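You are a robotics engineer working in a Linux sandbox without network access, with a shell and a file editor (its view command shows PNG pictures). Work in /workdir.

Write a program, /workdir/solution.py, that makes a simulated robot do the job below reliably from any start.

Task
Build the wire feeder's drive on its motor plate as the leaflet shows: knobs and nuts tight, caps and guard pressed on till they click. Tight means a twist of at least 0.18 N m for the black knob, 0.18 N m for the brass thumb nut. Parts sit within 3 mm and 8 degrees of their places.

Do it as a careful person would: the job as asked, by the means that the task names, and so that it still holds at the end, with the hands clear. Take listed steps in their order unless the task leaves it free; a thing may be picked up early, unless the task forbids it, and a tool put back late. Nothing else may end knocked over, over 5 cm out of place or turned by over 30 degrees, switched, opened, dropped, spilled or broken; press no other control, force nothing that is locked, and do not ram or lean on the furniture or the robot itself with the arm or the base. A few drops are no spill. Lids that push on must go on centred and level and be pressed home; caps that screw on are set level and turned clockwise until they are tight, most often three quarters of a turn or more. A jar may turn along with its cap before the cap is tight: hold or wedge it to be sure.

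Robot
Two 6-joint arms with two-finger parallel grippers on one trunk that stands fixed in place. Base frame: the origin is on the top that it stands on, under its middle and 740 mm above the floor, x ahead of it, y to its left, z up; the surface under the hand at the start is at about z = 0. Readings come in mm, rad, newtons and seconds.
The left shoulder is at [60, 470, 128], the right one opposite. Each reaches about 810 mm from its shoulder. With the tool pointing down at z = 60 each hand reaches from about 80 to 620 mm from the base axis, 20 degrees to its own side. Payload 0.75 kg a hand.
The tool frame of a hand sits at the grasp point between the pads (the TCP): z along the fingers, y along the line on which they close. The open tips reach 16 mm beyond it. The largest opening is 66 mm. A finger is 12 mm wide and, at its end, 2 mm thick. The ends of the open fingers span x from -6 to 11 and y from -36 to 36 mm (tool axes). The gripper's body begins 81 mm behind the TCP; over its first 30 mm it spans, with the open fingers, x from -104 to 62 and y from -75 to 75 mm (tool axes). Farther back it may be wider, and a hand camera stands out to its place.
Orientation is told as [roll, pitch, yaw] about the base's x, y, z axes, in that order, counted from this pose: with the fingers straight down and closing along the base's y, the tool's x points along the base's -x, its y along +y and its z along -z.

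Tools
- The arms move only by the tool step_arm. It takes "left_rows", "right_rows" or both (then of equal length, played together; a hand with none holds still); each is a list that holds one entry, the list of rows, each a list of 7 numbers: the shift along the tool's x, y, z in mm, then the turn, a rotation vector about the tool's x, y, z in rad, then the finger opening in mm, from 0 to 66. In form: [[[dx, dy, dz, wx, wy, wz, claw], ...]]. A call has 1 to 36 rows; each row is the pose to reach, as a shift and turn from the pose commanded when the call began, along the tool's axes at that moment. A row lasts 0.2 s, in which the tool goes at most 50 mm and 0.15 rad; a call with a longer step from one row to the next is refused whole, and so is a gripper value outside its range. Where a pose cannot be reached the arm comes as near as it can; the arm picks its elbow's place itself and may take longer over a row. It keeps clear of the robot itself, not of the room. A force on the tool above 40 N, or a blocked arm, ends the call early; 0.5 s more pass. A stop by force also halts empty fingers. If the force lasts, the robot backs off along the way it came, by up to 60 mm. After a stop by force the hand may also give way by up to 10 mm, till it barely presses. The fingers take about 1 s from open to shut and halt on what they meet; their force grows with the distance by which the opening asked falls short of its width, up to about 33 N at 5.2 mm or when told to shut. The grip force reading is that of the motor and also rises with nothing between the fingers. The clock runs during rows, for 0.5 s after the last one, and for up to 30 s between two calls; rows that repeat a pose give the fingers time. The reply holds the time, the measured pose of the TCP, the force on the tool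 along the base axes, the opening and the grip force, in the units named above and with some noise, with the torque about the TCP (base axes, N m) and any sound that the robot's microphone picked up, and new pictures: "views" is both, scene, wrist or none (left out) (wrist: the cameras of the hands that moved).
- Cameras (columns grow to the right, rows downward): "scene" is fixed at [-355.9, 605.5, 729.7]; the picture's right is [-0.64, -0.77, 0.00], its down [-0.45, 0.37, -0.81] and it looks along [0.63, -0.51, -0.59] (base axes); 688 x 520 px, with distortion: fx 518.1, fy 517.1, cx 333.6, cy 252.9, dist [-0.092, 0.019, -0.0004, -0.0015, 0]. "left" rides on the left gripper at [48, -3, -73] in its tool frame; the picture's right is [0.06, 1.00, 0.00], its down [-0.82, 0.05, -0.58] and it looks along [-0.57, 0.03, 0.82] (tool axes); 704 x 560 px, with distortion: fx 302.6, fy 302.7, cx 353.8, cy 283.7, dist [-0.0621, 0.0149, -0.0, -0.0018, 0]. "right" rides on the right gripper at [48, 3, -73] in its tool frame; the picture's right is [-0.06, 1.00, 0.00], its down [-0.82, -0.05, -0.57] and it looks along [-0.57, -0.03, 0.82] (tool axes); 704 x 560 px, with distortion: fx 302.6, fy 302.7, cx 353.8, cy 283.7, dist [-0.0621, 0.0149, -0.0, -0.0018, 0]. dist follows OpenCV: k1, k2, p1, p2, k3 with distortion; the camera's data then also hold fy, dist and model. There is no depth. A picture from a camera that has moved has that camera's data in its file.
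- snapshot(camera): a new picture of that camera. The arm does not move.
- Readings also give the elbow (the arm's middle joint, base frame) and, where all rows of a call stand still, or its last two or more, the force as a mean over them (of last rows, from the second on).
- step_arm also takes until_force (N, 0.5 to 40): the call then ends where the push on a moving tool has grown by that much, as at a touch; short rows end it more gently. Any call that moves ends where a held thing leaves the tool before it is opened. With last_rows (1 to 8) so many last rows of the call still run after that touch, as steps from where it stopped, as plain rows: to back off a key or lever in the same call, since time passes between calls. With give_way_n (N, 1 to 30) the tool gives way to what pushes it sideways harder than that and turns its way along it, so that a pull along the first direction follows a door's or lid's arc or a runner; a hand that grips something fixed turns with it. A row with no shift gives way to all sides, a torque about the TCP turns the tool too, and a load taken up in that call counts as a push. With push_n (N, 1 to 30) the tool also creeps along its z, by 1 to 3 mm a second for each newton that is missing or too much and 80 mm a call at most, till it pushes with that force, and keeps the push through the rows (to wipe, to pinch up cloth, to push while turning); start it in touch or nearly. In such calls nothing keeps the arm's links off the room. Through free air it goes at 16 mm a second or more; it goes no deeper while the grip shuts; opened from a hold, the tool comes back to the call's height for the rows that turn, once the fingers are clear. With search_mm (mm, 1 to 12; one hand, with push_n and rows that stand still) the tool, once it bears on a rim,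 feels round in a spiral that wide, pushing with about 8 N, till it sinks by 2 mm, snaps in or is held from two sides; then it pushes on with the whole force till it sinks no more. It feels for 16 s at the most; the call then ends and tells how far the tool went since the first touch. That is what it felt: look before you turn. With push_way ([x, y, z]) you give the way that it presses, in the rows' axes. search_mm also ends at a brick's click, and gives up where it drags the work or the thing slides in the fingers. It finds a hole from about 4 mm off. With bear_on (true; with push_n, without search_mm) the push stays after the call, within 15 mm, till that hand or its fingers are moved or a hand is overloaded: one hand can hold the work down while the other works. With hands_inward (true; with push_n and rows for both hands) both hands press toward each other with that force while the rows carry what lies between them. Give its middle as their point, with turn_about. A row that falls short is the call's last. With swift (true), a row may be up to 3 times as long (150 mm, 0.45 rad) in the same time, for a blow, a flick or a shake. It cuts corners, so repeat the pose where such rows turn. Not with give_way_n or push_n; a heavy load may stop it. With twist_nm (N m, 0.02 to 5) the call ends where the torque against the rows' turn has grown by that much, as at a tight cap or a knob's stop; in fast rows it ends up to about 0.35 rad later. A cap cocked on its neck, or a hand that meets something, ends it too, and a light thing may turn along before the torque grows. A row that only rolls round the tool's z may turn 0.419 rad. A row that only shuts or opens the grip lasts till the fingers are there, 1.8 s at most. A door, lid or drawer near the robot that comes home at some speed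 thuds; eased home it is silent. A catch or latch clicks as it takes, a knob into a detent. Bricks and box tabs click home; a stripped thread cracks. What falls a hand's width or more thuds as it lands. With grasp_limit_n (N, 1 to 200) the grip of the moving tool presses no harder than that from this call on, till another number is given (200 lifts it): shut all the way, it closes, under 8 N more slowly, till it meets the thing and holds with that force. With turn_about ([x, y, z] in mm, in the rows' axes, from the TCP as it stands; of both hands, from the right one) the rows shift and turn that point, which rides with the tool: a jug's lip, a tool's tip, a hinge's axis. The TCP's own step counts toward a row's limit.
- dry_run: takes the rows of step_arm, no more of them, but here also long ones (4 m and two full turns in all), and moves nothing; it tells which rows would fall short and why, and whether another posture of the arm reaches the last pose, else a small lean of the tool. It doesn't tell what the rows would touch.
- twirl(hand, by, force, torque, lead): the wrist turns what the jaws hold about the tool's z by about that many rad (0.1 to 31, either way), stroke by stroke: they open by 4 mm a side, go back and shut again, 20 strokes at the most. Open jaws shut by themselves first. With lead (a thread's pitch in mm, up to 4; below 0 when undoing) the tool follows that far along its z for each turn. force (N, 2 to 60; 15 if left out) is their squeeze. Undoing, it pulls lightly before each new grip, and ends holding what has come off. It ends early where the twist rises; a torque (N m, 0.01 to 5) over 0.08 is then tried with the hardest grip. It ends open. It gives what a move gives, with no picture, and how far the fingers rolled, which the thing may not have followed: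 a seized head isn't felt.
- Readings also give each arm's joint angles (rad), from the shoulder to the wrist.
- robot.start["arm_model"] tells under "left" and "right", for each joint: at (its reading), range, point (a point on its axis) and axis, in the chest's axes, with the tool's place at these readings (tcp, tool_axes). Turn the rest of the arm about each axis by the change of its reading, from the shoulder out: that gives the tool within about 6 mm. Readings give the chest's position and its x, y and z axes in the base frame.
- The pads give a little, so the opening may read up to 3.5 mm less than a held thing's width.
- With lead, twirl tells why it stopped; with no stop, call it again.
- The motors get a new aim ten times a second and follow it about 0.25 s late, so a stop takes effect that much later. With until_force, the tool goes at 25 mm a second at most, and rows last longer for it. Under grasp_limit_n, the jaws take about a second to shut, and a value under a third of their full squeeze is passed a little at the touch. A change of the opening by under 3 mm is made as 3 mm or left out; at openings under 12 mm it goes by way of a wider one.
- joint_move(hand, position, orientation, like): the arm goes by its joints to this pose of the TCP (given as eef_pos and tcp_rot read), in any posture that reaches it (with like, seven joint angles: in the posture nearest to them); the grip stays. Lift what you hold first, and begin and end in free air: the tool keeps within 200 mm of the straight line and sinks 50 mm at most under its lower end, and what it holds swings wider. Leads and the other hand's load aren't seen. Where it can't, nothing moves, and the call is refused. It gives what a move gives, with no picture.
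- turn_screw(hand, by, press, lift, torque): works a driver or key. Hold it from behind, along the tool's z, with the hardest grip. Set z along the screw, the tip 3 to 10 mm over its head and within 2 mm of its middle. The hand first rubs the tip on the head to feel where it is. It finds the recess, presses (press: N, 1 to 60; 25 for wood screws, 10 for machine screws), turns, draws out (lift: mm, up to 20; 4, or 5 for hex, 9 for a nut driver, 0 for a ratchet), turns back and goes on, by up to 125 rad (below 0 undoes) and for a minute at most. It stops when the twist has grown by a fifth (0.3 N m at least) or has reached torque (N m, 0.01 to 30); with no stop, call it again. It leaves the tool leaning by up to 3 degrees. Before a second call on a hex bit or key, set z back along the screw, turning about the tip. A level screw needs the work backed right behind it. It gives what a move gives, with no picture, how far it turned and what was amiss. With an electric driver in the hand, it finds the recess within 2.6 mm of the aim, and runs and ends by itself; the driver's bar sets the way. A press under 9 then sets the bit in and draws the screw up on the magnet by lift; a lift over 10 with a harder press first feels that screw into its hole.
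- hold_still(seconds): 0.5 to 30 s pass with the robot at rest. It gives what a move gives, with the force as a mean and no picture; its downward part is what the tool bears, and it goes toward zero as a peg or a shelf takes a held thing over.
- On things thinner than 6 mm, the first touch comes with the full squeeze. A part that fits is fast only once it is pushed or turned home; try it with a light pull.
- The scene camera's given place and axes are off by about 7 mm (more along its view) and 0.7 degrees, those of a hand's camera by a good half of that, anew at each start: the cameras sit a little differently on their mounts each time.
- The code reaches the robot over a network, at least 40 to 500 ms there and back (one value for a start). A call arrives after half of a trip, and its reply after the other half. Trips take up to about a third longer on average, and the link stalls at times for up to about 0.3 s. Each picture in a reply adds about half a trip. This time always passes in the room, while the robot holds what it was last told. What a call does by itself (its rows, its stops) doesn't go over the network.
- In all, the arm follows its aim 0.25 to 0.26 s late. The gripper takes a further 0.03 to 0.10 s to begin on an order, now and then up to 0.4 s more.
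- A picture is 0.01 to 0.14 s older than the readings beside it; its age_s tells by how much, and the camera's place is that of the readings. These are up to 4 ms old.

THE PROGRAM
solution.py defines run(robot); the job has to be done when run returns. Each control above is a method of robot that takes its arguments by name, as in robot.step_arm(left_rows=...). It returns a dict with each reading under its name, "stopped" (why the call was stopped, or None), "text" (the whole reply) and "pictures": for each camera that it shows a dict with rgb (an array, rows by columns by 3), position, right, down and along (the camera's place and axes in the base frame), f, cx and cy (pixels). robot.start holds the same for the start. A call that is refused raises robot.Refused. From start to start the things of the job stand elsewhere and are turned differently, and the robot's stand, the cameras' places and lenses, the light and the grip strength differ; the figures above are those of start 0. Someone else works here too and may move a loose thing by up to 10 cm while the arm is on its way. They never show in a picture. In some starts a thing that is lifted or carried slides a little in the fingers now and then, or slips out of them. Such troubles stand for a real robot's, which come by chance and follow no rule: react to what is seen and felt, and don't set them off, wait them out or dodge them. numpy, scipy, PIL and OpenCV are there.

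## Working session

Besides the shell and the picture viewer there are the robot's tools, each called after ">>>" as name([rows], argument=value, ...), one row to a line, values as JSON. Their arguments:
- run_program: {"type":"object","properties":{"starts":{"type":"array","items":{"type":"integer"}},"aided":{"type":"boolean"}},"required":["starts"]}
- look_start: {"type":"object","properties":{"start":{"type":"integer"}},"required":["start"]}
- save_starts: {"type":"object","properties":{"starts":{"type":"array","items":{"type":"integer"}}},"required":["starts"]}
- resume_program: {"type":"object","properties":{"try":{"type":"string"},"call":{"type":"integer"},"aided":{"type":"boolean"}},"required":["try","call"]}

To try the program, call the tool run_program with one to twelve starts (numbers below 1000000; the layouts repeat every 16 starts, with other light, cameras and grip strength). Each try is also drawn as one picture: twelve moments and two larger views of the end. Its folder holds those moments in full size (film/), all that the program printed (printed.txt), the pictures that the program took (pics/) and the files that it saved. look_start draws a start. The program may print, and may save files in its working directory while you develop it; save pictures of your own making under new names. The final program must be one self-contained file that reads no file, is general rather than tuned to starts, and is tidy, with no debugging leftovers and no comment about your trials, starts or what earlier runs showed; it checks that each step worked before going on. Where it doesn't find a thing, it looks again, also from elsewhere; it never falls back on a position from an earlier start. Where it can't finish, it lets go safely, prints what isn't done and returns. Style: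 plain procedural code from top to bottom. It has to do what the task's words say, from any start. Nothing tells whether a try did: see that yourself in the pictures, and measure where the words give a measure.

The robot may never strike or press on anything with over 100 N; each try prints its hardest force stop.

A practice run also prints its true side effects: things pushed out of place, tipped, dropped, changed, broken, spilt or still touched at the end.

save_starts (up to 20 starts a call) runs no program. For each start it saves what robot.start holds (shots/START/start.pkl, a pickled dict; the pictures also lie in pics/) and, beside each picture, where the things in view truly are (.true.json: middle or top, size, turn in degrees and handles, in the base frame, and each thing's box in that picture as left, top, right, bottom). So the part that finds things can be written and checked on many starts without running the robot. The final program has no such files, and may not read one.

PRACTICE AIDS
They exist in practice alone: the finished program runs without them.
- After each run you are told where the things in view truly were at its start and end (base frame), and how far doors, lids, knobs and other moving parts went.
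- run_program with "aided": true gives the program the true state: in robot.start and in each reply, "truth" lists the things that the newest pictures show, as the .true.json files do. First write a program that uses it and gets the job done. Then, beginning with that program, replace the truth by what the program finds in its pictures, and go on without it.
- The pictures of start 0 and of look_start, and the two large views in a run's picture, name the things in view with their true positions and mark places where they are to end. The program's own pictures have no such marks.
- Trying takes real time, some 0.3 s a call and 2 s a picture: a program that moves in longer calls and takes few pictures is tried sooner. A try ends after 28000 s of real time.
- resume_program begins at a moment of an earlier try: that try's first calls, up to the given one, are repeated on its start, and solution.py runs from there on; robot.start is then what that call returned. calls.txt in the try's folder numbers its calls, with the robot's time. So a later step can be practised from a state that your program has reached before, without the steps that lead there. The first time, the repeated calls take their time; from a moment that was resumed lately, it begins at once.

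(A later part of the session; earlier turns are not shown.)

```bash
cd /workdir && cat src/0*.py src/10_geometry.py src/20_shapes.py src/22_parts.py
```

```text
import cv2
import numpy as np
from scipy.optimize import least_squares
from scipy.spatial import ConvexHull
from scipy.spatial.transform import Rotation


# ---------------------------------------------------------------- poses (4 x 4, mm)

def turn(vector):
    return Rotation.from_rotvec(np.asarray(vector, float)).as_matrix()


def turn_of(matrix):
    return Rotation.from_matrix(matrix[:3, :3]).as_rotvec()


def pose(shift=(0, 0, 0), rotation=(0, 0, 0)):
    """A pose from a shift and a rotation vector or matrix."""
    result = np.eye(4)
    result[:3, :3] = turn(rotation) if np.ndim(rotation) == 1 else rotation
    result[:3, 3] = shift
    return result


def flat(x, y, z=0.0, yaw=0.0):
    return pose((x, y, z), (0, 0, yaw))


def inverse(frame):
    return pose(-frame[:3, :3].T @ frame[:3, 3], frame[:3, :3].T)


def carry(frame, points):
    return np.asarray(points, float) @ frame[:3, :3].T + frame[:3, 3]


def twist_of(frame):
    return np.r_[frame[:3, 3], turn_of(frame)]


def unit(vectors):
    vectors = np.asarray(vectors, float)
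    return vectors / np.maximum(np.linalg.norm(vectors, axis=-1, keepdims=True), 1e-9)


def yaw_of(frame):
    return np.arctan2(frame[1, 0] - frame[0, 1], frame[0, 0] + frame[1, 1])


def tilt_of(frame):
    return np.arccos(np.clip(frame[2, 2], -1, 1))


def levelled(frame):
    return flat(*frame[:3, 3], yaw_of(frame))


def wrap(angle, period=2 * np.pi):
    return (angle + period / 2) % period - period / 2


# ---------------------------------------------------------------- shapes made of convex solids

def circle(radius, z, x=0.0, y=0.0, corners=32):
    angles = np.arange(corners) * 2 * np.pi / corners
    return np.c_[x + radius * np.cos(angles), y + radius * np.sin(angles), np.full(corners, float(z))]


def lathe(*profile, x=0.0, y=0.0, corners=32):
    """The corners of an upright round solid with this profile of (radius, z)."""
    return np.vstack([circle(radius, z, x, y, corners) for radius, z in profile])


def spout(z, *profile, corners=12):
    """The corners of a round solid that lies along x at height z; profile is of (radius, x)."""
    return lathe(*profile, corners=corners)[:, [2, 0, 1]] + (0, 0, z)


def block(xs, ys, zs):
    return np.array([(x, y, z) for x in xs for y in ys for z in zs], float)


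def along_lines(starts, ends, spacing):
    """Evenly spread points on the lines, their directions, and the line that each lies on."""
    counts = np.maximum(1, np.round(np.linalg.norm(ends - starts, axis=1) / spacing)).astype(int)
    line = np.repeat(np.arange(len(counts)), counts)
    share = np.concatenate([(np.arange(count) + 0.5) / count for count in counts])
    return starts[line] + (ends - starts)[line] * share[:, None], unit(ends - starts)[line], line


def make_shape(solids, marks=(), hidden=(), spacing=1.5):
    """solids: convex point sets; marks: closed outlines on upper faces; hidden: solids that only block the view."""
    bodies, edges = [], []
    for number, corners in enumerate([*solids, *hidden]):
        hull = ConvexHull(corners)
        middle = (corners.min(0) + corners.max(0)) / 2
        bodies.append(dict(planes=np.unique(hull.equations.round(5), axis=0), corners=corners[hull.vertices],
                           middle=middle, radius=np.linalg.norm(corners - middle, axis=1).max()))
        if number >= len(solids):
            continue
        face, side = np.nonzero(hull.neighbors > np.arange(len(hull.neighbors))[:, None])
        first, second = hull.equations[face, :3], hull.equations[hull.neighbors[face, side], :3]
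        real = (first * second).sum(1) < 0.9999
        ends = [corners[hull.simplices[face, (side + k) % 3]][real] for k in (1, 2)]
        points, tangents, line = along_lines(*ends, spacing)
        edges.append((points, tangents, first[real][line], second[real][line], np.zeros(len(line), bool)))
    for mark in marks:
        points, tangents, line = along_lines(mark, np.roll(mark, 1, 0), spacing)
        up = np.tile((0.0, 0.0, 1.0), (len(line), 1))
        edges.append((points, tangents, up, up, np.ones(len(line), bool)))
    return gather_shape(edges, bodies)


def gather_shape(edges, bodies):
    corners = np.vstack([body["corners"] for body in bodies])
    return dict(zip(("points", "tangents", "first", "second", "painted"), map(np.concatenate, zip(*edges))),
                bodies=bodies, corners=corners, radius=np.linalg.norm(corners, axis=1).max())


def join_shapes(things):
    """One shape made of these (shape, pose)."""
    edges, bodies = [], []
    for shape, place in things:
        turned = [shape[name] @ place[:3, :3].T for name in ("tangents", "first", "second")]
        edges.append((carry(place, shape["points"]), *turned, shape["painted"]))
        bodies += [dict(body, planes=body["planes"] @ inverse(place), corners=carry(place, body["corners"]),
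                        middle=carry(place, body["middle"])) for body in shape["bodies"]]
    return gather_shape(edges, bodies)


def gap_to(shape, points, enough):
    """About how near the points come to the shape; below 0 one is inside."""
    points = points[(points ** 2).sum(1) < (shape["radius"] + max(enough, 0)) ** 2]
    for body in shape["bodies"] if len(points) else ():
        near = points[((points - body["middle"]) ** 2).sum(1) < (body["radius"] + max(enough, 0)) ** 2]
        if len(near):
            enough = min(enough, (near @ body["planes"][:, :3].T + body["planes"][:, 3]).max(1).min())
    return enough


def clearance(movers, things, enough):
    """The least gap between two lists of (shape, pose), or enough if it is wider."""
    for shape, place in movers:
        for other, spot in things:
            if np.linalg.norm(place[:3, 3] - spot[:3, 3]) < shape["radius"] + other["radius"] + enough:
                relative = inverse(spot) @ place
                enough = gap_to(other, carry(relative, shape["points"]), enough)
                enough = gap_to(shape, carry(inverse(relative), other["points"][::3]), enough)
    return enough


def crosses(shape, origins, ways, near, far, margin=0.0):
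    """Which of the lines origin + s * way, near < s < far, pass through the shape, grown by margin."""
    hit = np.zeros(len(origins), bool)
    for body in shape["bodies"]:
        offsets = body["middle"] - origins
        gaps = (offsets ** 2).sum(1) - (offsets * ways).sum(1) ** 2
        index = np.nonzero(~hit & (gaps < (body["radius"] + abs(margin)) ** 2))[0]
        if len(index) == 0:
            continue
        normals = body["planes"][:, :3].T
        slope = ways[index] @ normals + 1e-9
        reach = (margin - body["planes"][:, 3] - origins[index] @ normals) / slope
        enter = np.maximum(np.where(slope < 0, reach, -1e9).max(1), near)
        leave = np.minimum(np.where(slope > 0, reach, 1e9).min(1), np.broadcast_to(far, len(hit))[index])
        hit[index] = enter < leave
    return hit


def blocked(points, blockers):
    """Which points (camera frame) are hidden by the blockers: (shape, pose in the camera frame, margin)."""
    hidden = np.zeros(len(points), bool)
    for shape, place, margin in blockers:
        back = inverse(place)
        local = carry(back, points)
        ways = back[:3, 3] - local
        hidden |= crosses(shape, local, unit(ways), 0.3, np.linalg.norm(ways, axis=1), margin)
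    return hidden


# ---------------------------------------------------------------- the plate, the parts and the hand

PLATE_HEIGHT = 50.0
GEAR_POST, PINION_POST, ARM_POST = (-10.7, 32.1), (-29.8, 0.0), (42.05, 74.1)
STOP_PIN, GUARD_PIN, POCKET = (42.2, 26.5), (-36.0, 60.0), (7.95, 71.85)


def slab(half_x, half_y, radius, z):
    """The outline of a rectangle with round corners."""
    angles = np.radians(np.arange(0, 91, 15))
    corner = np.c_[half_x - radius * (1 - np.cos(angles)), half_y - radius * (1 - np.sin(angles))]
    outline = np.vstack([corner, (corner * (-1, 1))[::-1], -corner, (corner * (1, -1))[::-1]])
    return np.c_[outline, np.full(len(outline), float(z))]


def post(place, side, height, radius, tip):
    return lathe((radius, 0), (radius, height - 2.5), (tip, height), x=place[0], y=side * place[1], corners=16)


def plate_shape():
    """Origin in the middle of the top face, x toward the motor."""
    solids = [np.vstack([slab(60.9, 98.9, 9.4, 0), slab(62, 100, 10.5, -1.1), slab(62, 100, 10.5, -8)]),
              post(PINION_POST, 1, 19.3, 4, 2.85)]
    for side in (1, -1):
        solids += [post(ARM_POST, side, 35.2, 4, 2.85), post(GEAR_POST, side, 33.3, 4, 2.85),
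                   post(STOP_PIN, side, 8.3, 3, 1.5), post(GUARD_PIN, side, 12.4, 2.95, 1.7)]
        for y in (POCKET[1], 0, -POCKET[1]):
            solids += [block(side * np.array([7.25, 9.85]), (-4.4, 4.4), (0, 4.6)) + (POCKET[0], y, 0),
                       block((-3.9, 3.9), side * np.array([9.4, 12.0]), (0, 4.6)) + (POCKET[0], y, 0)]
    arrow = np.array([(55.7, 0.15, 0), (55.7, -22.3, 0), (59.65, -22.3, 0), (54.6, -35.25, 0),
                      (49.55, -22.3, 0), (53.45, -22.3, 0), (53.45, 0.15, 0)])
    motor = spout(-24, (25, 66), (25, 140), corners=16) + (0, -8, 0)
    foot = block((-70, 70), (-110, 110), (-PLATE_HEIGHT, 4 - PLATE_HEIGHT))
    return make_shape(solids, [arrow], [motor, foot, block((-58, 66), (-92, 92), (-46, -8.5))], spacing=2.0)


def leaflet_shape():
    """A tent of card. Origin in the middle of its front edge, x away from the robot."""
    tent = np.array([(x, y, z) for x, z in ((0, 3), (149.5, 262), (192, 0)) for y in (-210, 210)], float)
    cells = [np.array([(0.5 * up - 0.3, y, 3 + 0.866 * up) for y, up in ((-half, low), (half, low), (half, high), (-half, high))])
             for half, low, high in ((202, 7, 269), (101, 7, 269), (202, 94, 182))]
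    return make_shape([tent], cells, spacing=8.0)


def finger_solids():
    """The finger on the side of +y when shut: its tapering end, its knuckle and its root."""
    end = np.vstack([block((-3.2, 7.2), (0.2, 2.5), (16,)), block((18.4,), (4.1, 26.5), (-40,)),
                     block((-26.2,), (6.8, 33), (-56,))])
    knuckle = lathe((11.8, 4.6), (11.8, 26), x=14.4, y=-50.1, corners=16)[:, [0, 2, 1]]
    return end, knuckle, block((-30, 20), (4.5, 30), (-81, -48))


def both_fingers(solids, width):
    return [(solid + (0, width / 2, 0)) * (1, side, 1) for solid in solids for side in (1, -1)]


PLATE = plate_shape()
LEAFLET = leaflet_shape()
MAST = make_shape([lathe((48, 0), (48, 32), corners=16),
                   np.vstack([circle(38, 32, corners=12), circle(38, 500, x=-100, corners=12)])], spacing=6.0)
STAND = make_shape([carry(flat(0, 0, 0, np.pi / 8), lathe((116, 0), (116, 10), corners=8)),
                    lathe((88, 10), (88, 165), corners=12), block((-200, 0), (-50, 50), (0, 70))], spacing=6.0)
LIMB = make_shape([lathe((48, -40), (48, 345), corners=8)], spacing=20.0)
FINGER = make_shape(finger_solids(), spacing=3.0)
PALM = make_shape([block((-104, 62), (-75, 75), (-81, -125)), block((30, 80), (-25, 25), (-59, -100)),
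                   lathe((45, -125), (45, -230), corners=12)], spacing=8.0)


def make_kind(name, solids, colours, grip, width, marks=(), coats=(), period=0.0, closing=None, ends=((0, 0, 0),),
              start=0.0):
    """A kind of part, with its origin under its axis.

    colours: one for each solid; coats: coloured areas on top; grip: where the fingertips' middle takes it;
    width: its width there; period: the turn after which it looks the same (0 for round parts);
    closing: the hand's yaw at which the fingers meet its flat sides (None if any will do);
    ends: the points that have to meet the seat; start: how far over its seat it rests till it is turned or pressed.
    """
    shape = make_shape(solids, marks, spacing=1.2)
    low, high = shape["corners"].min(0), shape["corners"].max(0)
    return dict(name=name, shape=shape, solids=list(zip(solids, colours)), coats=coats, grip=np.array(grip, float),
                width=width, period=period, height=high[2], middle=(low + high) / 2, half=(high - low) / 2,
                size=(high - low).max(), closing=closing, keyed=len(ends) > 1, bite=0.5 if closing is None else 2.0,
                ends=np.array(ends, float), start=start)


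def wheel_kind(name, colour, radius, thickness, hub, height):
    return make_kind(name, [lathe((radius, 0), (radius, thickness)), lathe((hub, thickness), (hub, height))],
                     [colour] * 2, (0, 0, thickness + 3.5), 2 * hub, [circle(4.1, height)])


def roll_kind(name, colour, ring_colour, radius, bevel, outer, inner, bore):
    rings = [circle(size, 12) for size in (outer, inner, bore)]
    return make_kind(name, [lathe((radius - bevel, 0), (radius, bevel), (radius, 12 - bevel), (radius - bevel, 12))],
                     [colour], (0, 0, 4.5), 2 * radius, rings, [(rings[0], ring_colour), (rings[1], colour)])


def guide_kind(name, colour, spouts, period):
    return make_kind(name, [block((-8.8, 8.8), (-6.75, 6.75), (0, 26.9)), *spouts], [colour] * (1 + len(spouts)),
                     (0, 0, 15.0), 13.6, period=period, closing=0.0, ends=((9, 0, 0), (-9, 0, 0)))


def end_guide_kind(name, colour, nozzle):
    return guide_kind(name, colour, [spout(15.7, (nozzle, 8.9), (1.6, 24.2)), spout(15.7, (4.2, -8.9), (4.2, -15.6)),
                                     spout(15.7, (6, -15.6), (6, -21.7))], 2 * np.pi)


ARM_LENGTH, ARM_SWING = 45.0, np.radians(19.6)
GEAR = wheel_kind("white gear", "white", 24.4, 9.7, 7.6, 22)
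PINION = wheel_kind("brass pinion", "brass", 15.0, 9.0, 7.1, 20)
INLET = end_guide_kind("blue inlet guide", "blue", 3.4)
MIDDLE = guide_kind("black middle guide", "dark", [spout(15.3, (3.6, 8.9 * end), (1.5, 18 * end)) for end in (1, -1)], np.pi)
OUTLET = end_guide_kind("brass outlet guide", "brass", 2.6)
DRIVE_ROLL = roll_kind("yellow drive roll", "dark", "brass", 18.7, 1.9, 15.5, 11.6, 9.3)
PRESSURE_ROLL = roll_kind("silver pressure roll", "silver", "dark", 18.3, 1.5, 15.0, 11.6, 6.3)
KNOB = make_kind("black knob", [lathe((10.2, 0), (10.2, 14.7)), lathe((14.1, 14.7), (14.1, 26.2), (12.4, 28), corners=8)],
                 ["dark"] * 2, (0, 0, 18.0), 25.4, period=np.pi / 4, start=8.0)
NUT = make_kind("brass thumb nut", [lathe((8.1, 0), (8.1, 7.3)), lathe((12.7, 7.3), (12.7, 17.4), (10.4, 18))],
                ["brass"] * 2, (0, 0, 10.0), 25.4, [circle(4.3, 18)], start=8.6)
CAP = make_kind("red cap", [lathe((9, 0), (9, 12.3), (5.2, 13.5), (1, 14))], ["red"], (0, 0, 4.5), 18.0, start=0.8)
ARM = make_kind("green pressure arm",
                [lathe((11, 0), (11, 22.8)), block((0, ARM_LENGTH), (-7.4, 7.4), (0, 8.7)),
                 lathe((12.3, 0), (12.3, 9.1), x=ARM_LENGTH), lathe((5, 9.1), (5, 22.8), x=ARM_LENGTH, corners=16),
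                 lathe((2.8, 22.8), (2.8, 31), x=ARM_LENGTH, corners=12)],
                ["green"] * 3 + ["silver"] * 2, (0, 0, 12.5), 22.0, [circle(4.3, 22.8)], period=2 * np.pi,
                ends=((0, 0, 0), (ARM_LENGTH / 2, 0, 0)))
GUARD = make_kind("orange gear guard",
                  [block((-17.4, 2.4), (-61.8, 61.8), (0, 23.3)), block((2.4, 12.9), (-13.8, 13.8), (20.5, 23.3)),
                   *(lathe((6.1, 0), (6.1, 23.9), y=y, corners=24) for y in (60, -60)),
                   block((-13, 0.9), (-13.4, 13.4), (23.3, 35))],
                  ["orange"] * 5, (-6.05, 0, 26.5), 13.9, [circle(4.1, 23.95, y=y, corners=16) for y in (60, -60)],
                  period=2 * np.pi, closing=np.pi / 2, ends=((0, 60, 0), (0, -60, 0)), start=1.5)
KINDS = (GEAR, PINION, INLET, MIDDLE, OUTLET, DRIVE_ROLL, KNOB, ARM, NUT, PRESSURE_ROLL, CAP, GUARD)
THREADED, PRESSED = (KNOB, NUT), (CAP, GUARD)


def seat(kind, spot, side=1, z=0.0, yaw=0.0):
    return dict(kind=kind, place=flat(spot[0], side * spot[1], z, yaw), side=side)


def leaflet_steps():
    """The parts' places on the plate, step by step. Rolls and caps ride on the arms, and their places follow them."""
    pin = np.array(ARM_POST) - ARM_LENGTH * np.array([np.sin(ARM_SWING), np.cos(ARM_SWING)])
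    sides = (1, -1)
    return [[*(seat(GEAR, GEAR_POST, side) for side in sides), seat(PINION, PINION_POST)],
            [seat(MIDDLE, POCKET, 0, yaw=np.pi / 2), seat(INLET, POCKET, 1, yaw=-np.pi / 2),
             seat(OUTLET, POCKET, -1, yaw=np.pi / 2)],
            [seat(DRIVE_ROLL, GEAR_POST, side, 10.0) for side in sides],
            [seat(KNOB, GEAR_POST, side, 22.0) for side in sides],
            [seat(ARM, ARM_POST, side, yaw=-side * (np.pi / 2 + ARM_SWING)) for side in sides],
            [seat(NUT, ARM_POST, side, 23.6) for side in sides],
            [seat(PRESSURE_ROLL, pin, side, 10.0) for side in sides],
            [seat(CAP, pin, side, 22.8) for side in sides],
            [seat(GUARD, GUARD_PIN, 0)]]cat: 'src/0*.py': No such file or directory
```

```bash
cd /workdir && cat src/30_edges.py src/40_arm.py
```

```text
# ---------------------------------------------------------------- fitting shapes to the edges in a picture

def pixels(view, points):
    """Where points of the camera frame lie in the picture."""
    depth = np.maximum(points[..., 2], 1.0)
    x, y = np.clip(points[..., 0] / depth, -2, 2), np.clip(points[..., 1] / depth, -2, 2)
    k1, k2, p1, p2, k3 = view["dist"]
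    r2 = x * x + y * y
    gain = 1 + r2 * (k1 + r2 * (k2 + r2 * k3))
    return np.stack([view["f"] * (x * gain + 2 * p1 * x * y + p2 * (r2 + 2 * x * x)) + view["cx"],
                     view["fy"] * (y * gain + p1 * (r2 + 2 * y * y) + 2 * p2 * x * y) + view["cy"]], -1)


def rays(view, spots):
    """The lines of sight (camera frame, depth 1) through these pixels."""
    lens = np.array([[view["f"], 0, view["cx"]], [0, view["fy"], view["cy"]], [0, 0, 1.0]])
    plain = cv2.undistortPoints(np.asarray(spots, float).reshape(-1, 1, 2), lens, np.asarray(view["dist"], float))
    return np.c_[plain[:, 0], np.ones(len(plain))]


def in_frame(view, spots, border=3):
    height, width = view["rgb"].shape[:2]
    return ((spots >= border) & (spots <= (width - 1 - border, height - 1 - border))).all(-1)


def sample(image, spots):
    spots = spots.astype(np.float32)
    return cv2.remap(image, spots[..., 0], spots[..., 1], cv2.INTER_LINEAR, borderMode=cv2.BORDER_REPLICATE)


def seen_edges(view, shape, place, blockers=()):
    """The shape's visible edge points, their directions, and how surely each shows as an edge."""
    eye = inverse(place)[:3, 3]
    ways = unit(eye - shape["points"])
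    first, second = (ways * shape["first"]).sum(1) > 0, (ways * shape["second"]).sum(1) > 0
    sharp = shape["painted"] | ((shape["first"] * shape["second"]).sum(1) < 0.6)
    steep = np.abs((ways * shape["tangents"]).sum(1)) < 0.97
    index = np.nonzero(((first != second) | (first & second & sharp)) & steep)[0]
    seen = carry(place, shape["points"][index])
    index = index[in_frame(view, pixels(view, seen)) & (seen[:, 2] > 5)]
    index = index[~blocked(carry(place, shape["points"][index]), [(shape, place, -0.05), *blockers])]
    points, ways = shape["points"][index], ways[index]
    outward = unit(shape["first"][index] + shape["second"][index])
    outward = unit(outward - ways * (outward * ways).sum(1, keepdims=True))
    free = (first != second)[index] & ~crosses(shape, points + 0.4 * outward, -ways, -1e3, 1e3)
    weights = np.where(free | shape["painted"][index], 1.0, np.where((first != second)[index], 0.4, 0.25))
    return points, shape["tangents"][index], weights


def edge_normals(view, points, tangents):
    spots = pixels(view, points)
    along = unit(pixels(view, points + 0.1 * tangents) - spots)
    return spots, along[:, ::-1] * (1, -1)


def edge_strength(view, spots, normals):
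    """How strongly the colour changes across the normals, 0 to 1; changes along them count against it."""
    tensor = sample(view["tensor"], spots)
    nx, ny = normals[..., 0], normals[..., 1]
    across = tensor[..., 0] * nx * nx + 2 * tensor[..., 1] * nx * ny + tensor[..., 2] * ny * ny
    return np.sqrt(np.maximum(across - 2 * (tensor[..., 0] + tensor[..., 2] - across), 0))


def prepare_edges(view):
    """Adds the colour gradients' outer product to the view; dark and bright areas count alike."""
    view["gain"] = np.float32(165 / max(np.percentile(view["rgb"][:230], 70), 10))
    image = cv2.GaussianBlur(40 * np.log(view["rgb"].astype(np.float32) * view["gain"] + 50), (0, 0), 0.8)
    across, down = (cv2.Scharr(image, cv2.CV_32F, *order, scale=1 / 32) for order in ((1, 0), (0, 1)))
    view["tensor"] = np.dstack([(across * across).sum(2), (across * down).sum(2), (down * down).sum(2)])
    view["grain"] = 0.6 + 2.0 * np.sqrt(np.percentile(view["tensor"][..., 0] + view["tensor"][..., 2], 40))


def nearest_edges(view, spots, normals, reach):
    """For each spot the distance along its normal to the likeliest edge, and how clear that edge is (0 to 1)."""
    steps = np.arange(-np.ceil(reach + 1.5), np.ceil(reach + 1.5) + 0.1, 0.5)
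    strength = edge_strength(view, spots[:, None] + normals[:, None] * steps[:, None], normals[:, None])
    strength = cv2.GaussianBlur(strength.astype(np.float32), (5, 1), 1.0)
    left, middle, right = strength[:, :-2], strength[:, 1:-1], strength[:, 2:]
    clear = np.where((middle >= left) & (middle > right), middle ** 2 / (middle ** 2 + view["grain"] ** 2), 0)
    merit = clear * np.sqrt(middle) * np.exp(-(steps[1:-1] / reach) ** 2)
    pick = (np.arange(len(spots)), merit.argmax(1))
    bend = np.minimum(left[pick] - 2 * middle[pick] + right[pick], -1e-6)
    return steps[1:-1][pick[1]] + np.clip(0.25 * (left[pick] - right[pick]) / bend, -0.3, 0.3), clear[pick]


def edge_slopes(view, place, points, normals):
    """How far the points move along their normals in the picture for a shift and a turn of the shape."""
    seen = carry(place, points)
    spots = pixels(view, seen)
    shift = np.stack([((pixels(view, seen + 0.01 * axis) - spots) * normals).sum(1) * 100 for axis in place[:3, :3].T], 1)
    return np.c_[shift, np.cross(points, shift)]


def fit_shape(view, shape, guess, doubt, reaches, blockers=(), start=None):
    """Moves the shape from its guessed pose (camera frame) onto the picture's edges.

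    doubt: how far the guess may be off along and about the shape's axes; reaches: pixels searched in each round.
    Returns the pose, the share of the edges that are confirmed, and what the picture tells (inverse covariance).
    """
    place = guess if start is None else start
    trust = np.diag(1 / np.asarray(doubt, float) ** 2)
    told = np.zeros((6, 6))
    for reach in reaches:
        points, tangents, weights = seen_edges(view, shape, place, blockers)
        if len(points) < 12:
            return place, 0.0, told
        spots, normals = edge_normals(view, carry(place, points), tangents @ place[:3, :3].T)
        offsets, clear = nearest_edges(view, spots, normals, reach)
        slopes = edge_slopes(view, place, points, normals)
        back, step = twist_of(inverse(place) @ guess), np.zeros(6)
        for softness in np.array([1.0, 0.5, 0.3, 0.25]) * reach + 0.25:
            agree = clear / (1 + ((offsets - slopes @ step) / softness) ** 2) ** 2
            pull = slopes.T * weights * agree / (1 + 0.15 * reach ** 2)
            told = pull @ slopes
            step = np.linalg.solve(told + trust, pull @ offsets + trust @ back)
        place = place @ pose(step[:3], step[3:])
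    agree = clear * np.exp(-((offsets - slopes @ step) / 1.3) ** 2)
    return place, (weights * agree).sum() / weights.sum(), told


def edge_maps(view, blur):
    """For eight directions, how clear an edge runs near each pixel."""
    if ("maps", blur) not in view:
        tensor = view["tensor"]
        maps = []
        for angle in np.arange(8) * np.pi / 8:
            nx, ny = np.float32(np.cos(angle)), np.float32(np.sin(angle))
            across = tensor[..., 0] * nx * nx + 2 * tensor[..., 1] * nx * ny + tensor[..., 2] * ny * ny
            power = np.maximum(across - 2 * (tensor[..., 0] + tensor[..., 2] - across), 0)
            maps.append(cv2.GaussianBlur(power / (power + np.float32(2 * view["grain"] ** 2)), (0, 0), blur))
        view["maps", blur] = np.array(maps)
    return view["maps", blur]


def lattice(x, y, z, step):
    """All shifts in such steps that go no farther than x, y and z."""
    axes = [step * np.arange(-int(span / step), int(span / step) + 1) for span in (x, y, z)]
    return np.stack(np.meshgrid(*axes), -1).reshape(-1, 3)


def shift_shape(view, shape, place, shifts, blockers=(), blur=1.5):
    """The pose, moved by the shift (shape's axes) that lays the shape best on the edges, and how well (0 to 1)."""
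    points, tangents, weights = seen_edges(view, shape, place, blockers)
    if len(points) < 12:
        return place, 0.0
    every = slice(None, None, 1 + len(points) // 200)
    points, weights = carry(place, points[every]), weights[every]
    normals = edge_normals(view, points, tangents[every] @ place[:3, :3].T)[1]
    directions = np.round(np.arctan2(normals[:, 1], normals[:, 0]) * 8 / np.pi).astype(int) % 8
    spots = np.round(pixels(view, points + (shifts @ place[:3, :3].T)[:, None])).astype(int)
    maps = edge_maps(view, blur)
    votes = maps[directions, spots[..., 1] % maps.shape[1], spots[..., 0] % maps.shape[2]] * in_frame(view, spots)
    votes = votes @ weights / weights.sum()
    return place @ pose(shifts[votes.argmax()]), votes.max()


# ---------------------------------------------------------------- the arms

UPPER_ARM, FOREARM, WRIST = 305.9, 300.0, 200.0
LOWEST_JOINTS = np.array([-2.95, -1.55, 0.25, -2.9, 0.05, -2.95])
HIGHEST_JOINTS = np.array([2.95, 1.37, 2.82, 2.9, 2.14, 2.95])
DOWN = pose(rotation=np.diag([-1.0, 1.0, -1.0]))
MIRROR = np.diag([1.0, -1.0, 1.0, 1.0])
OPEN = 66.0

# How far each flaw of an arm may go: joint zeros, sag, lean of the base, link lengths, the camera's seat.
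FLAW_DOUBT = np.r_[[0.045] * 6, [0.015] * 3, [0.012] * 2, [2.0] * 2, [3.5] * 3, [0.006] * 3]
NO_FLAWS = np.zeros(len(FLAW_DOUBT))
# A fine move starts this far from its goal, so that friction always holds the joints on the same side.
RUN_IN = np.array([0.007, -0.012, -0.014, -0.012, 0.016, 0.010])


def new_hand(robot, name, last_seen):
    hand = dict(robot=robot, name=name, side=1 if name == "left" else -1, reading=robot.start,
                claw=OPEN, flaws=NO_FLAWS, held=None, backed=np.zeros(6), heard="", last_seen=last_seen)
    hand["shoulder"] = np.array([60.0, 470.0 * hand["side"], 128.0])
    hand["mount"] = inverse(read_tool(hand)) @ given_camera(robot.start["pictures"][name])
    return hand


def read(hand, name):
    return hand["reading"][hand["name"] + "_" + name]


def read_tool(hand):
    return pose(read(hand, "eef_pos"), Rotation.from_euler("xyz", read(hand, "tcp_rot")).as_matrix()) @ DOWN


def given_camera(picture):
    left, _, right = np.linalg.svd(np.array([picture["right"], picture["down"], picture["along"]], float).T)
    return pose(picture["position"], left @ right)


def hinge(axis, angle, length=0.0):
    """A turn about y (axis 1) or z (axis 2), followed by a step along the new z."""
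    c, s = np.cos(angle), np.sin(angle)
    if axis == 1:
        return np.array([[c, 0, s, s * length], [0, 1, 0, 0], [-s, 0, c, c * length], [0, 0, 0, 1]])
    return np.array([[c, -s, 0, 0], [s, c, 0, 0], [0, 0, 1, length], [0, 0, 0, 1]])


def tool_at(hand, joints, flaws=NO_FLAWS):
    """The tool's pose at these joint angles; with no flaws, the pose that the robot reads."""
    upper, fore, wrist = np.sin(np.cumsum(joints[[1, 2, 4]]))
    angles = joints + flaws[:6]
    angles[[1, 2, 4]] += flaws[6:9] * (0.75 * upper + 0.45 * fore + 0.1 * wrist - 0.8, fore + 0.25 * wrist - 1, wrist)
    return (pose(hand["shoulder"], (*flaws[9:11], 0)) @ hinge(2, angles[0]) @ hinge(1, angles[1], UPPER_ARM + flaws[11])
            @ hinge(1, angles[2], FOREARM + flaws[12]) @ hinge(2, angles[3]) @ hinge(1, angles[4])
            @ hinge(2, angles[5], WRIST))


def plain_joints(hand, tool):
    x, y, z = tool[:3, 3] - WRIST * tool[:3, 2] - hand["shoulder"]
    bend = np.arccos(np.clip((x * x + y * y + z * z - UPPER_ARM ** 2 - FOREARM ** 2) / (2 * UPPER_ARM * FOREARM), -1, 1))
    lean = np.arctan2(np.hypot(x, y), z) - np.arctan2(FOREARM * np.sin(bend), UPPER_ARM + FOREARM * np.cos(bend))
    waist = np.arctan2(y, x)
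    rest = (hinge(2, waist) @ hinge(1, lean + bend))[:3, :3].T @ tool[:3, :3]
    return np.array([waist, lean, bend, np.arctan2(rest[1, 2], rest[0, 2]), np.arccos(np.clip(rest[2, 2], -1, 1)),
                     np.arctan2(rest[2, 1], -rest[2, 0])])


def joints_now(hand):
    return plain_joints(hand, read_tool(hand))


def joints_for(hand, tool):
    """The joint readings at which the tool truly has this pose."""
    wanted = joints = plain_joints(hand, tool)
    for _ in range(3):
        joints = wrap(joints + wrap(wanted - plain_joints(hand, tool_at(hand, joints, hand["flaws"]))))
    return joints


def tool_now(hand):
    return tool_at(hand, joints_now(hand), hand["flaws"])


def camera_seat(hand, flaws):
    """The camera's pose in the tool's frame."""
    return pose(flaws[13:16]) @ hand["mount"] @ pose(rotation=flaws[16:19])


def joint_room(hand, tool):
    """How far (rad) the joints stay from their ends at this pose; below 0 it is out of reach."""
    joints = joints_for(hand, tool)
    return min((joints - LOWEST_JOINTS).min(), (HIGHEST_JOINTS - joints).min())


def upright(x, y, z, yaw=0.0, pitch=0.0, roll=0.0):
    """A tool pose with the fingers down; a pitch below 0 points them ahead."""
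    return flat(x, y, z, yaw) @ pose(rotation=(0, pitch, 0)) @ pose(rotation=(roll, 0, 0)) @ DOWN


def raised(frame, height):
    return pose((0, 0, height)) @ frame


def between(start, goal, count):
    """So many poses in even steps from one pose to another."""
    change = twist_of(inverse(start) @ goal)
    return [start @ pose(share * change[:3], share * change[3:]) for share in np.arange(1, count + 1) / count]


def aim_for(hand, joints):
    """The pose to ask for to get these joint readings: joints that back off have to be led by their slack."""
    reach = np.hypot(*(tool_at(hand, joints)[:2, 3] - hand["shoulder"][:2]))
    slack = np.sign(RUN_IN) * (0.007, 0.032 * min(reach / 500, 1), 0.013, 0.006, 0.004, 0.006)
    return tool_at(hand, joints + hand["backed"] * slack)


def send(hand, rows, **options):
    """Plays these rows (shift and turn) with the hand's opening. False if something stopped them."""
    rows = [[*map(float, row), float(hand["claw"])] for row in rows]
    hand["reading"] = hand["robot"].step_arm(**{hand["name"] + "_rows": [rows]}, **options)
    hand["heard"] += str(hand["reading"].get("heard", ""))
    return not hand["reading"]["stopped"]


def still(count=1):
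    return np.zeros((count, 6))


def play(hand, path, rest=0, **options):
    """Runs the arm through these joint readings, and waits for so many rows at the last."""
    joints = joints_now(hand)
    aims = [aim_for(hand, joints)]
    for before, after in zip([joints, *path], path):
        hand["backed"] = np.clip(hand["backed"] + np.sign(RUN_IN) * wrap(after - before) / 0.004, 0, 1)
        aim = aim_for(hand, after)
        step = twist_of(inverse(aims[-1]) @ aim)
        aims += between(aims[-1], aim, 1 + int(max(np.linalg.norm(step[:3]) / 49.5, np.linalg.norm(step[3:]) / 0.149)))
    aims += aims[-1:] * rest
    return all(send(hand, [twist_of(inverse(aims[first]) @ aim) for aim in aims[first + 1:first + 37]], **options)
               for first in range(0, len(aims) - 1, 36))


def arc(hand, start, goal, speed):
    """Joint readings on the way between two; the tool swings round the shoulder and eases in and out."""
    ends = [hinge(2, -joints[0]) @ pose(-hand["shoulder"]) @ tool_at(hand, joints * (1, 1, 1, 1, 1, 0))
            for joints in (start, goal)]
    change, swing = turn_of(inverse(ends[0]) @ ends[1]), goal - start
    length = np.linalg.norm(ends[1][:3, 3] - ends[0][:3, 3]) + abs(swing[0]) * max(abs(end[0, 3]) for end in ends)
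    angle = np.linalg.norm(change) + abs(swing[0] - swing[5]) + 0.5 * abs(swing[0])
    count = int(np.ceil(1.3 * max(length / speed, angle / 0.135, 0.5)))
    even = np.arange(1, count + 1) / count
    return [plain_joints(hand, pose(hand["shoulder"]) @ hinge(2, start[0] + share * swing[0])
                         @ pose((1 - share) * ends[0][:3, 3] + share * ends[1][:3, 3], ends[0][:3, :3] @ turn(share * change))
                         @ hinge(2, start[5] + share * swing[5])) for share in even - 0.045 * np.sin(2 * np.pi * even)]


def joints_within(hand, tool):
    return np.clip(joints_for(hand, tool), LOWEST_JOINTS - 0.05, HIGHEST_JOINTS + 0.05)


def go(hand, tool, speed=42.0, rest=0):
    """Brings the tool to about this true pose. False if something stopped it."""
    return play(hand, arc(hand, joints_now(hand), joints_within(hand, tool), speed), rest)


def glide(hand, tool, step=2.5, rest=1, **options):
    """Moves the tool slowly and straight to this true pose. False if something stopped it."""
    ends = read_tool(hand), tool_at(hand, joints_within(hand, tool))
    change = twist_of(inverse(ends[0]) @ ends[1])
    count = 1 + int(max(np.linalg.norm(change[:3]), 100 * np.linalg.norm(change[3:])) / step)
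    return play(hand, [plain_joints(hand, place) for place in between(*ends, count)], rest, **options)


def side_miss(hand, tool, points):
    """How far these points of the tool's frame are, at worst, beside where they would be with the tool at this pose."""
    return np.linalg.norm((carry(tool_now(hand), points) - carry(tool, points))[:, :2], axis=1).max()


def settle(hand, tool, within, tries, points=((0, 0, 16),)):
    """Brings the tool to this true pose, from a little above, until the points are within so many mm of their places."""
    goal = joints_for(hand, tool)
    for attempt in range(tries):
        if side_miss(hand, tool, points) < within * (1 + 0.15 * attempt) and abs(tool_now(hand)[2, 3] - tool[2, 3]) < 2.5:
            break
        path = arc(hand, joints_now(hand), goal + RUN_IN, 25.0) + [goal + share * RUN_IN for share in (1, 0.7, 0.45, 0.2, 0)]
        if not play(hand, path, rest=1):
            return False
    return True


def set_claw(hand, width, **options):
    hand["claw"] = float(np.clip(width, 0, OPEN))
    send(hand, still(), **options)
    return read(hand, "width")


def finger_places(tool, width):
    return [tool @ flip @ pose((0, width / 2, 0)) for flip in (np.eye(4), MIRROR)]


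def look(hand):
    """A picture from the hand's camera, with the readings that belong to it."""
    send(hand, still(), views="wrist")
    return view_of(hand, hand["reading"]["pictures"][hand["name"]])


def view_of(hand, picture):
    view = dict(picture, hand=hand, joints=joints_now(hand), width=read(hand, "width"))
    prepare_edges(view)
    return view


def camera_of(view, flaws=None):
    hand = view["hand"]
    flaws = hand["flaws"] if flaws is None else flaws
    return tool_at(hand, view["joints"], flaws) @ camera_seat(hand, flaws)


def fingers_in(view, margin=0.7):
    """The fingers, as blockers of the view."""
    tool = inverse(camera_seat(view["hand"], view["hand"]["flaws"]))
    return [(FINGER, place, margin) for place in finger_places(tool, view["width"])]


def aiming(hand, target, distance, attitude, row=130):
    """The tool pose, turned as attitude, from which the camera sees the target that far off and in that row."""
    seat = camera_seat(hand, hand["flaws"])
    spot = carry(seat, distance * unit((0, (row - 280) / 300, 1)))
    return pose(np.asarray(target, float) - attitude[:3, :3] @ spot, attitude[:3, :3])


def drawn_back(tool, distance):
    return tool @ pose((0, 0, -distance))
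```

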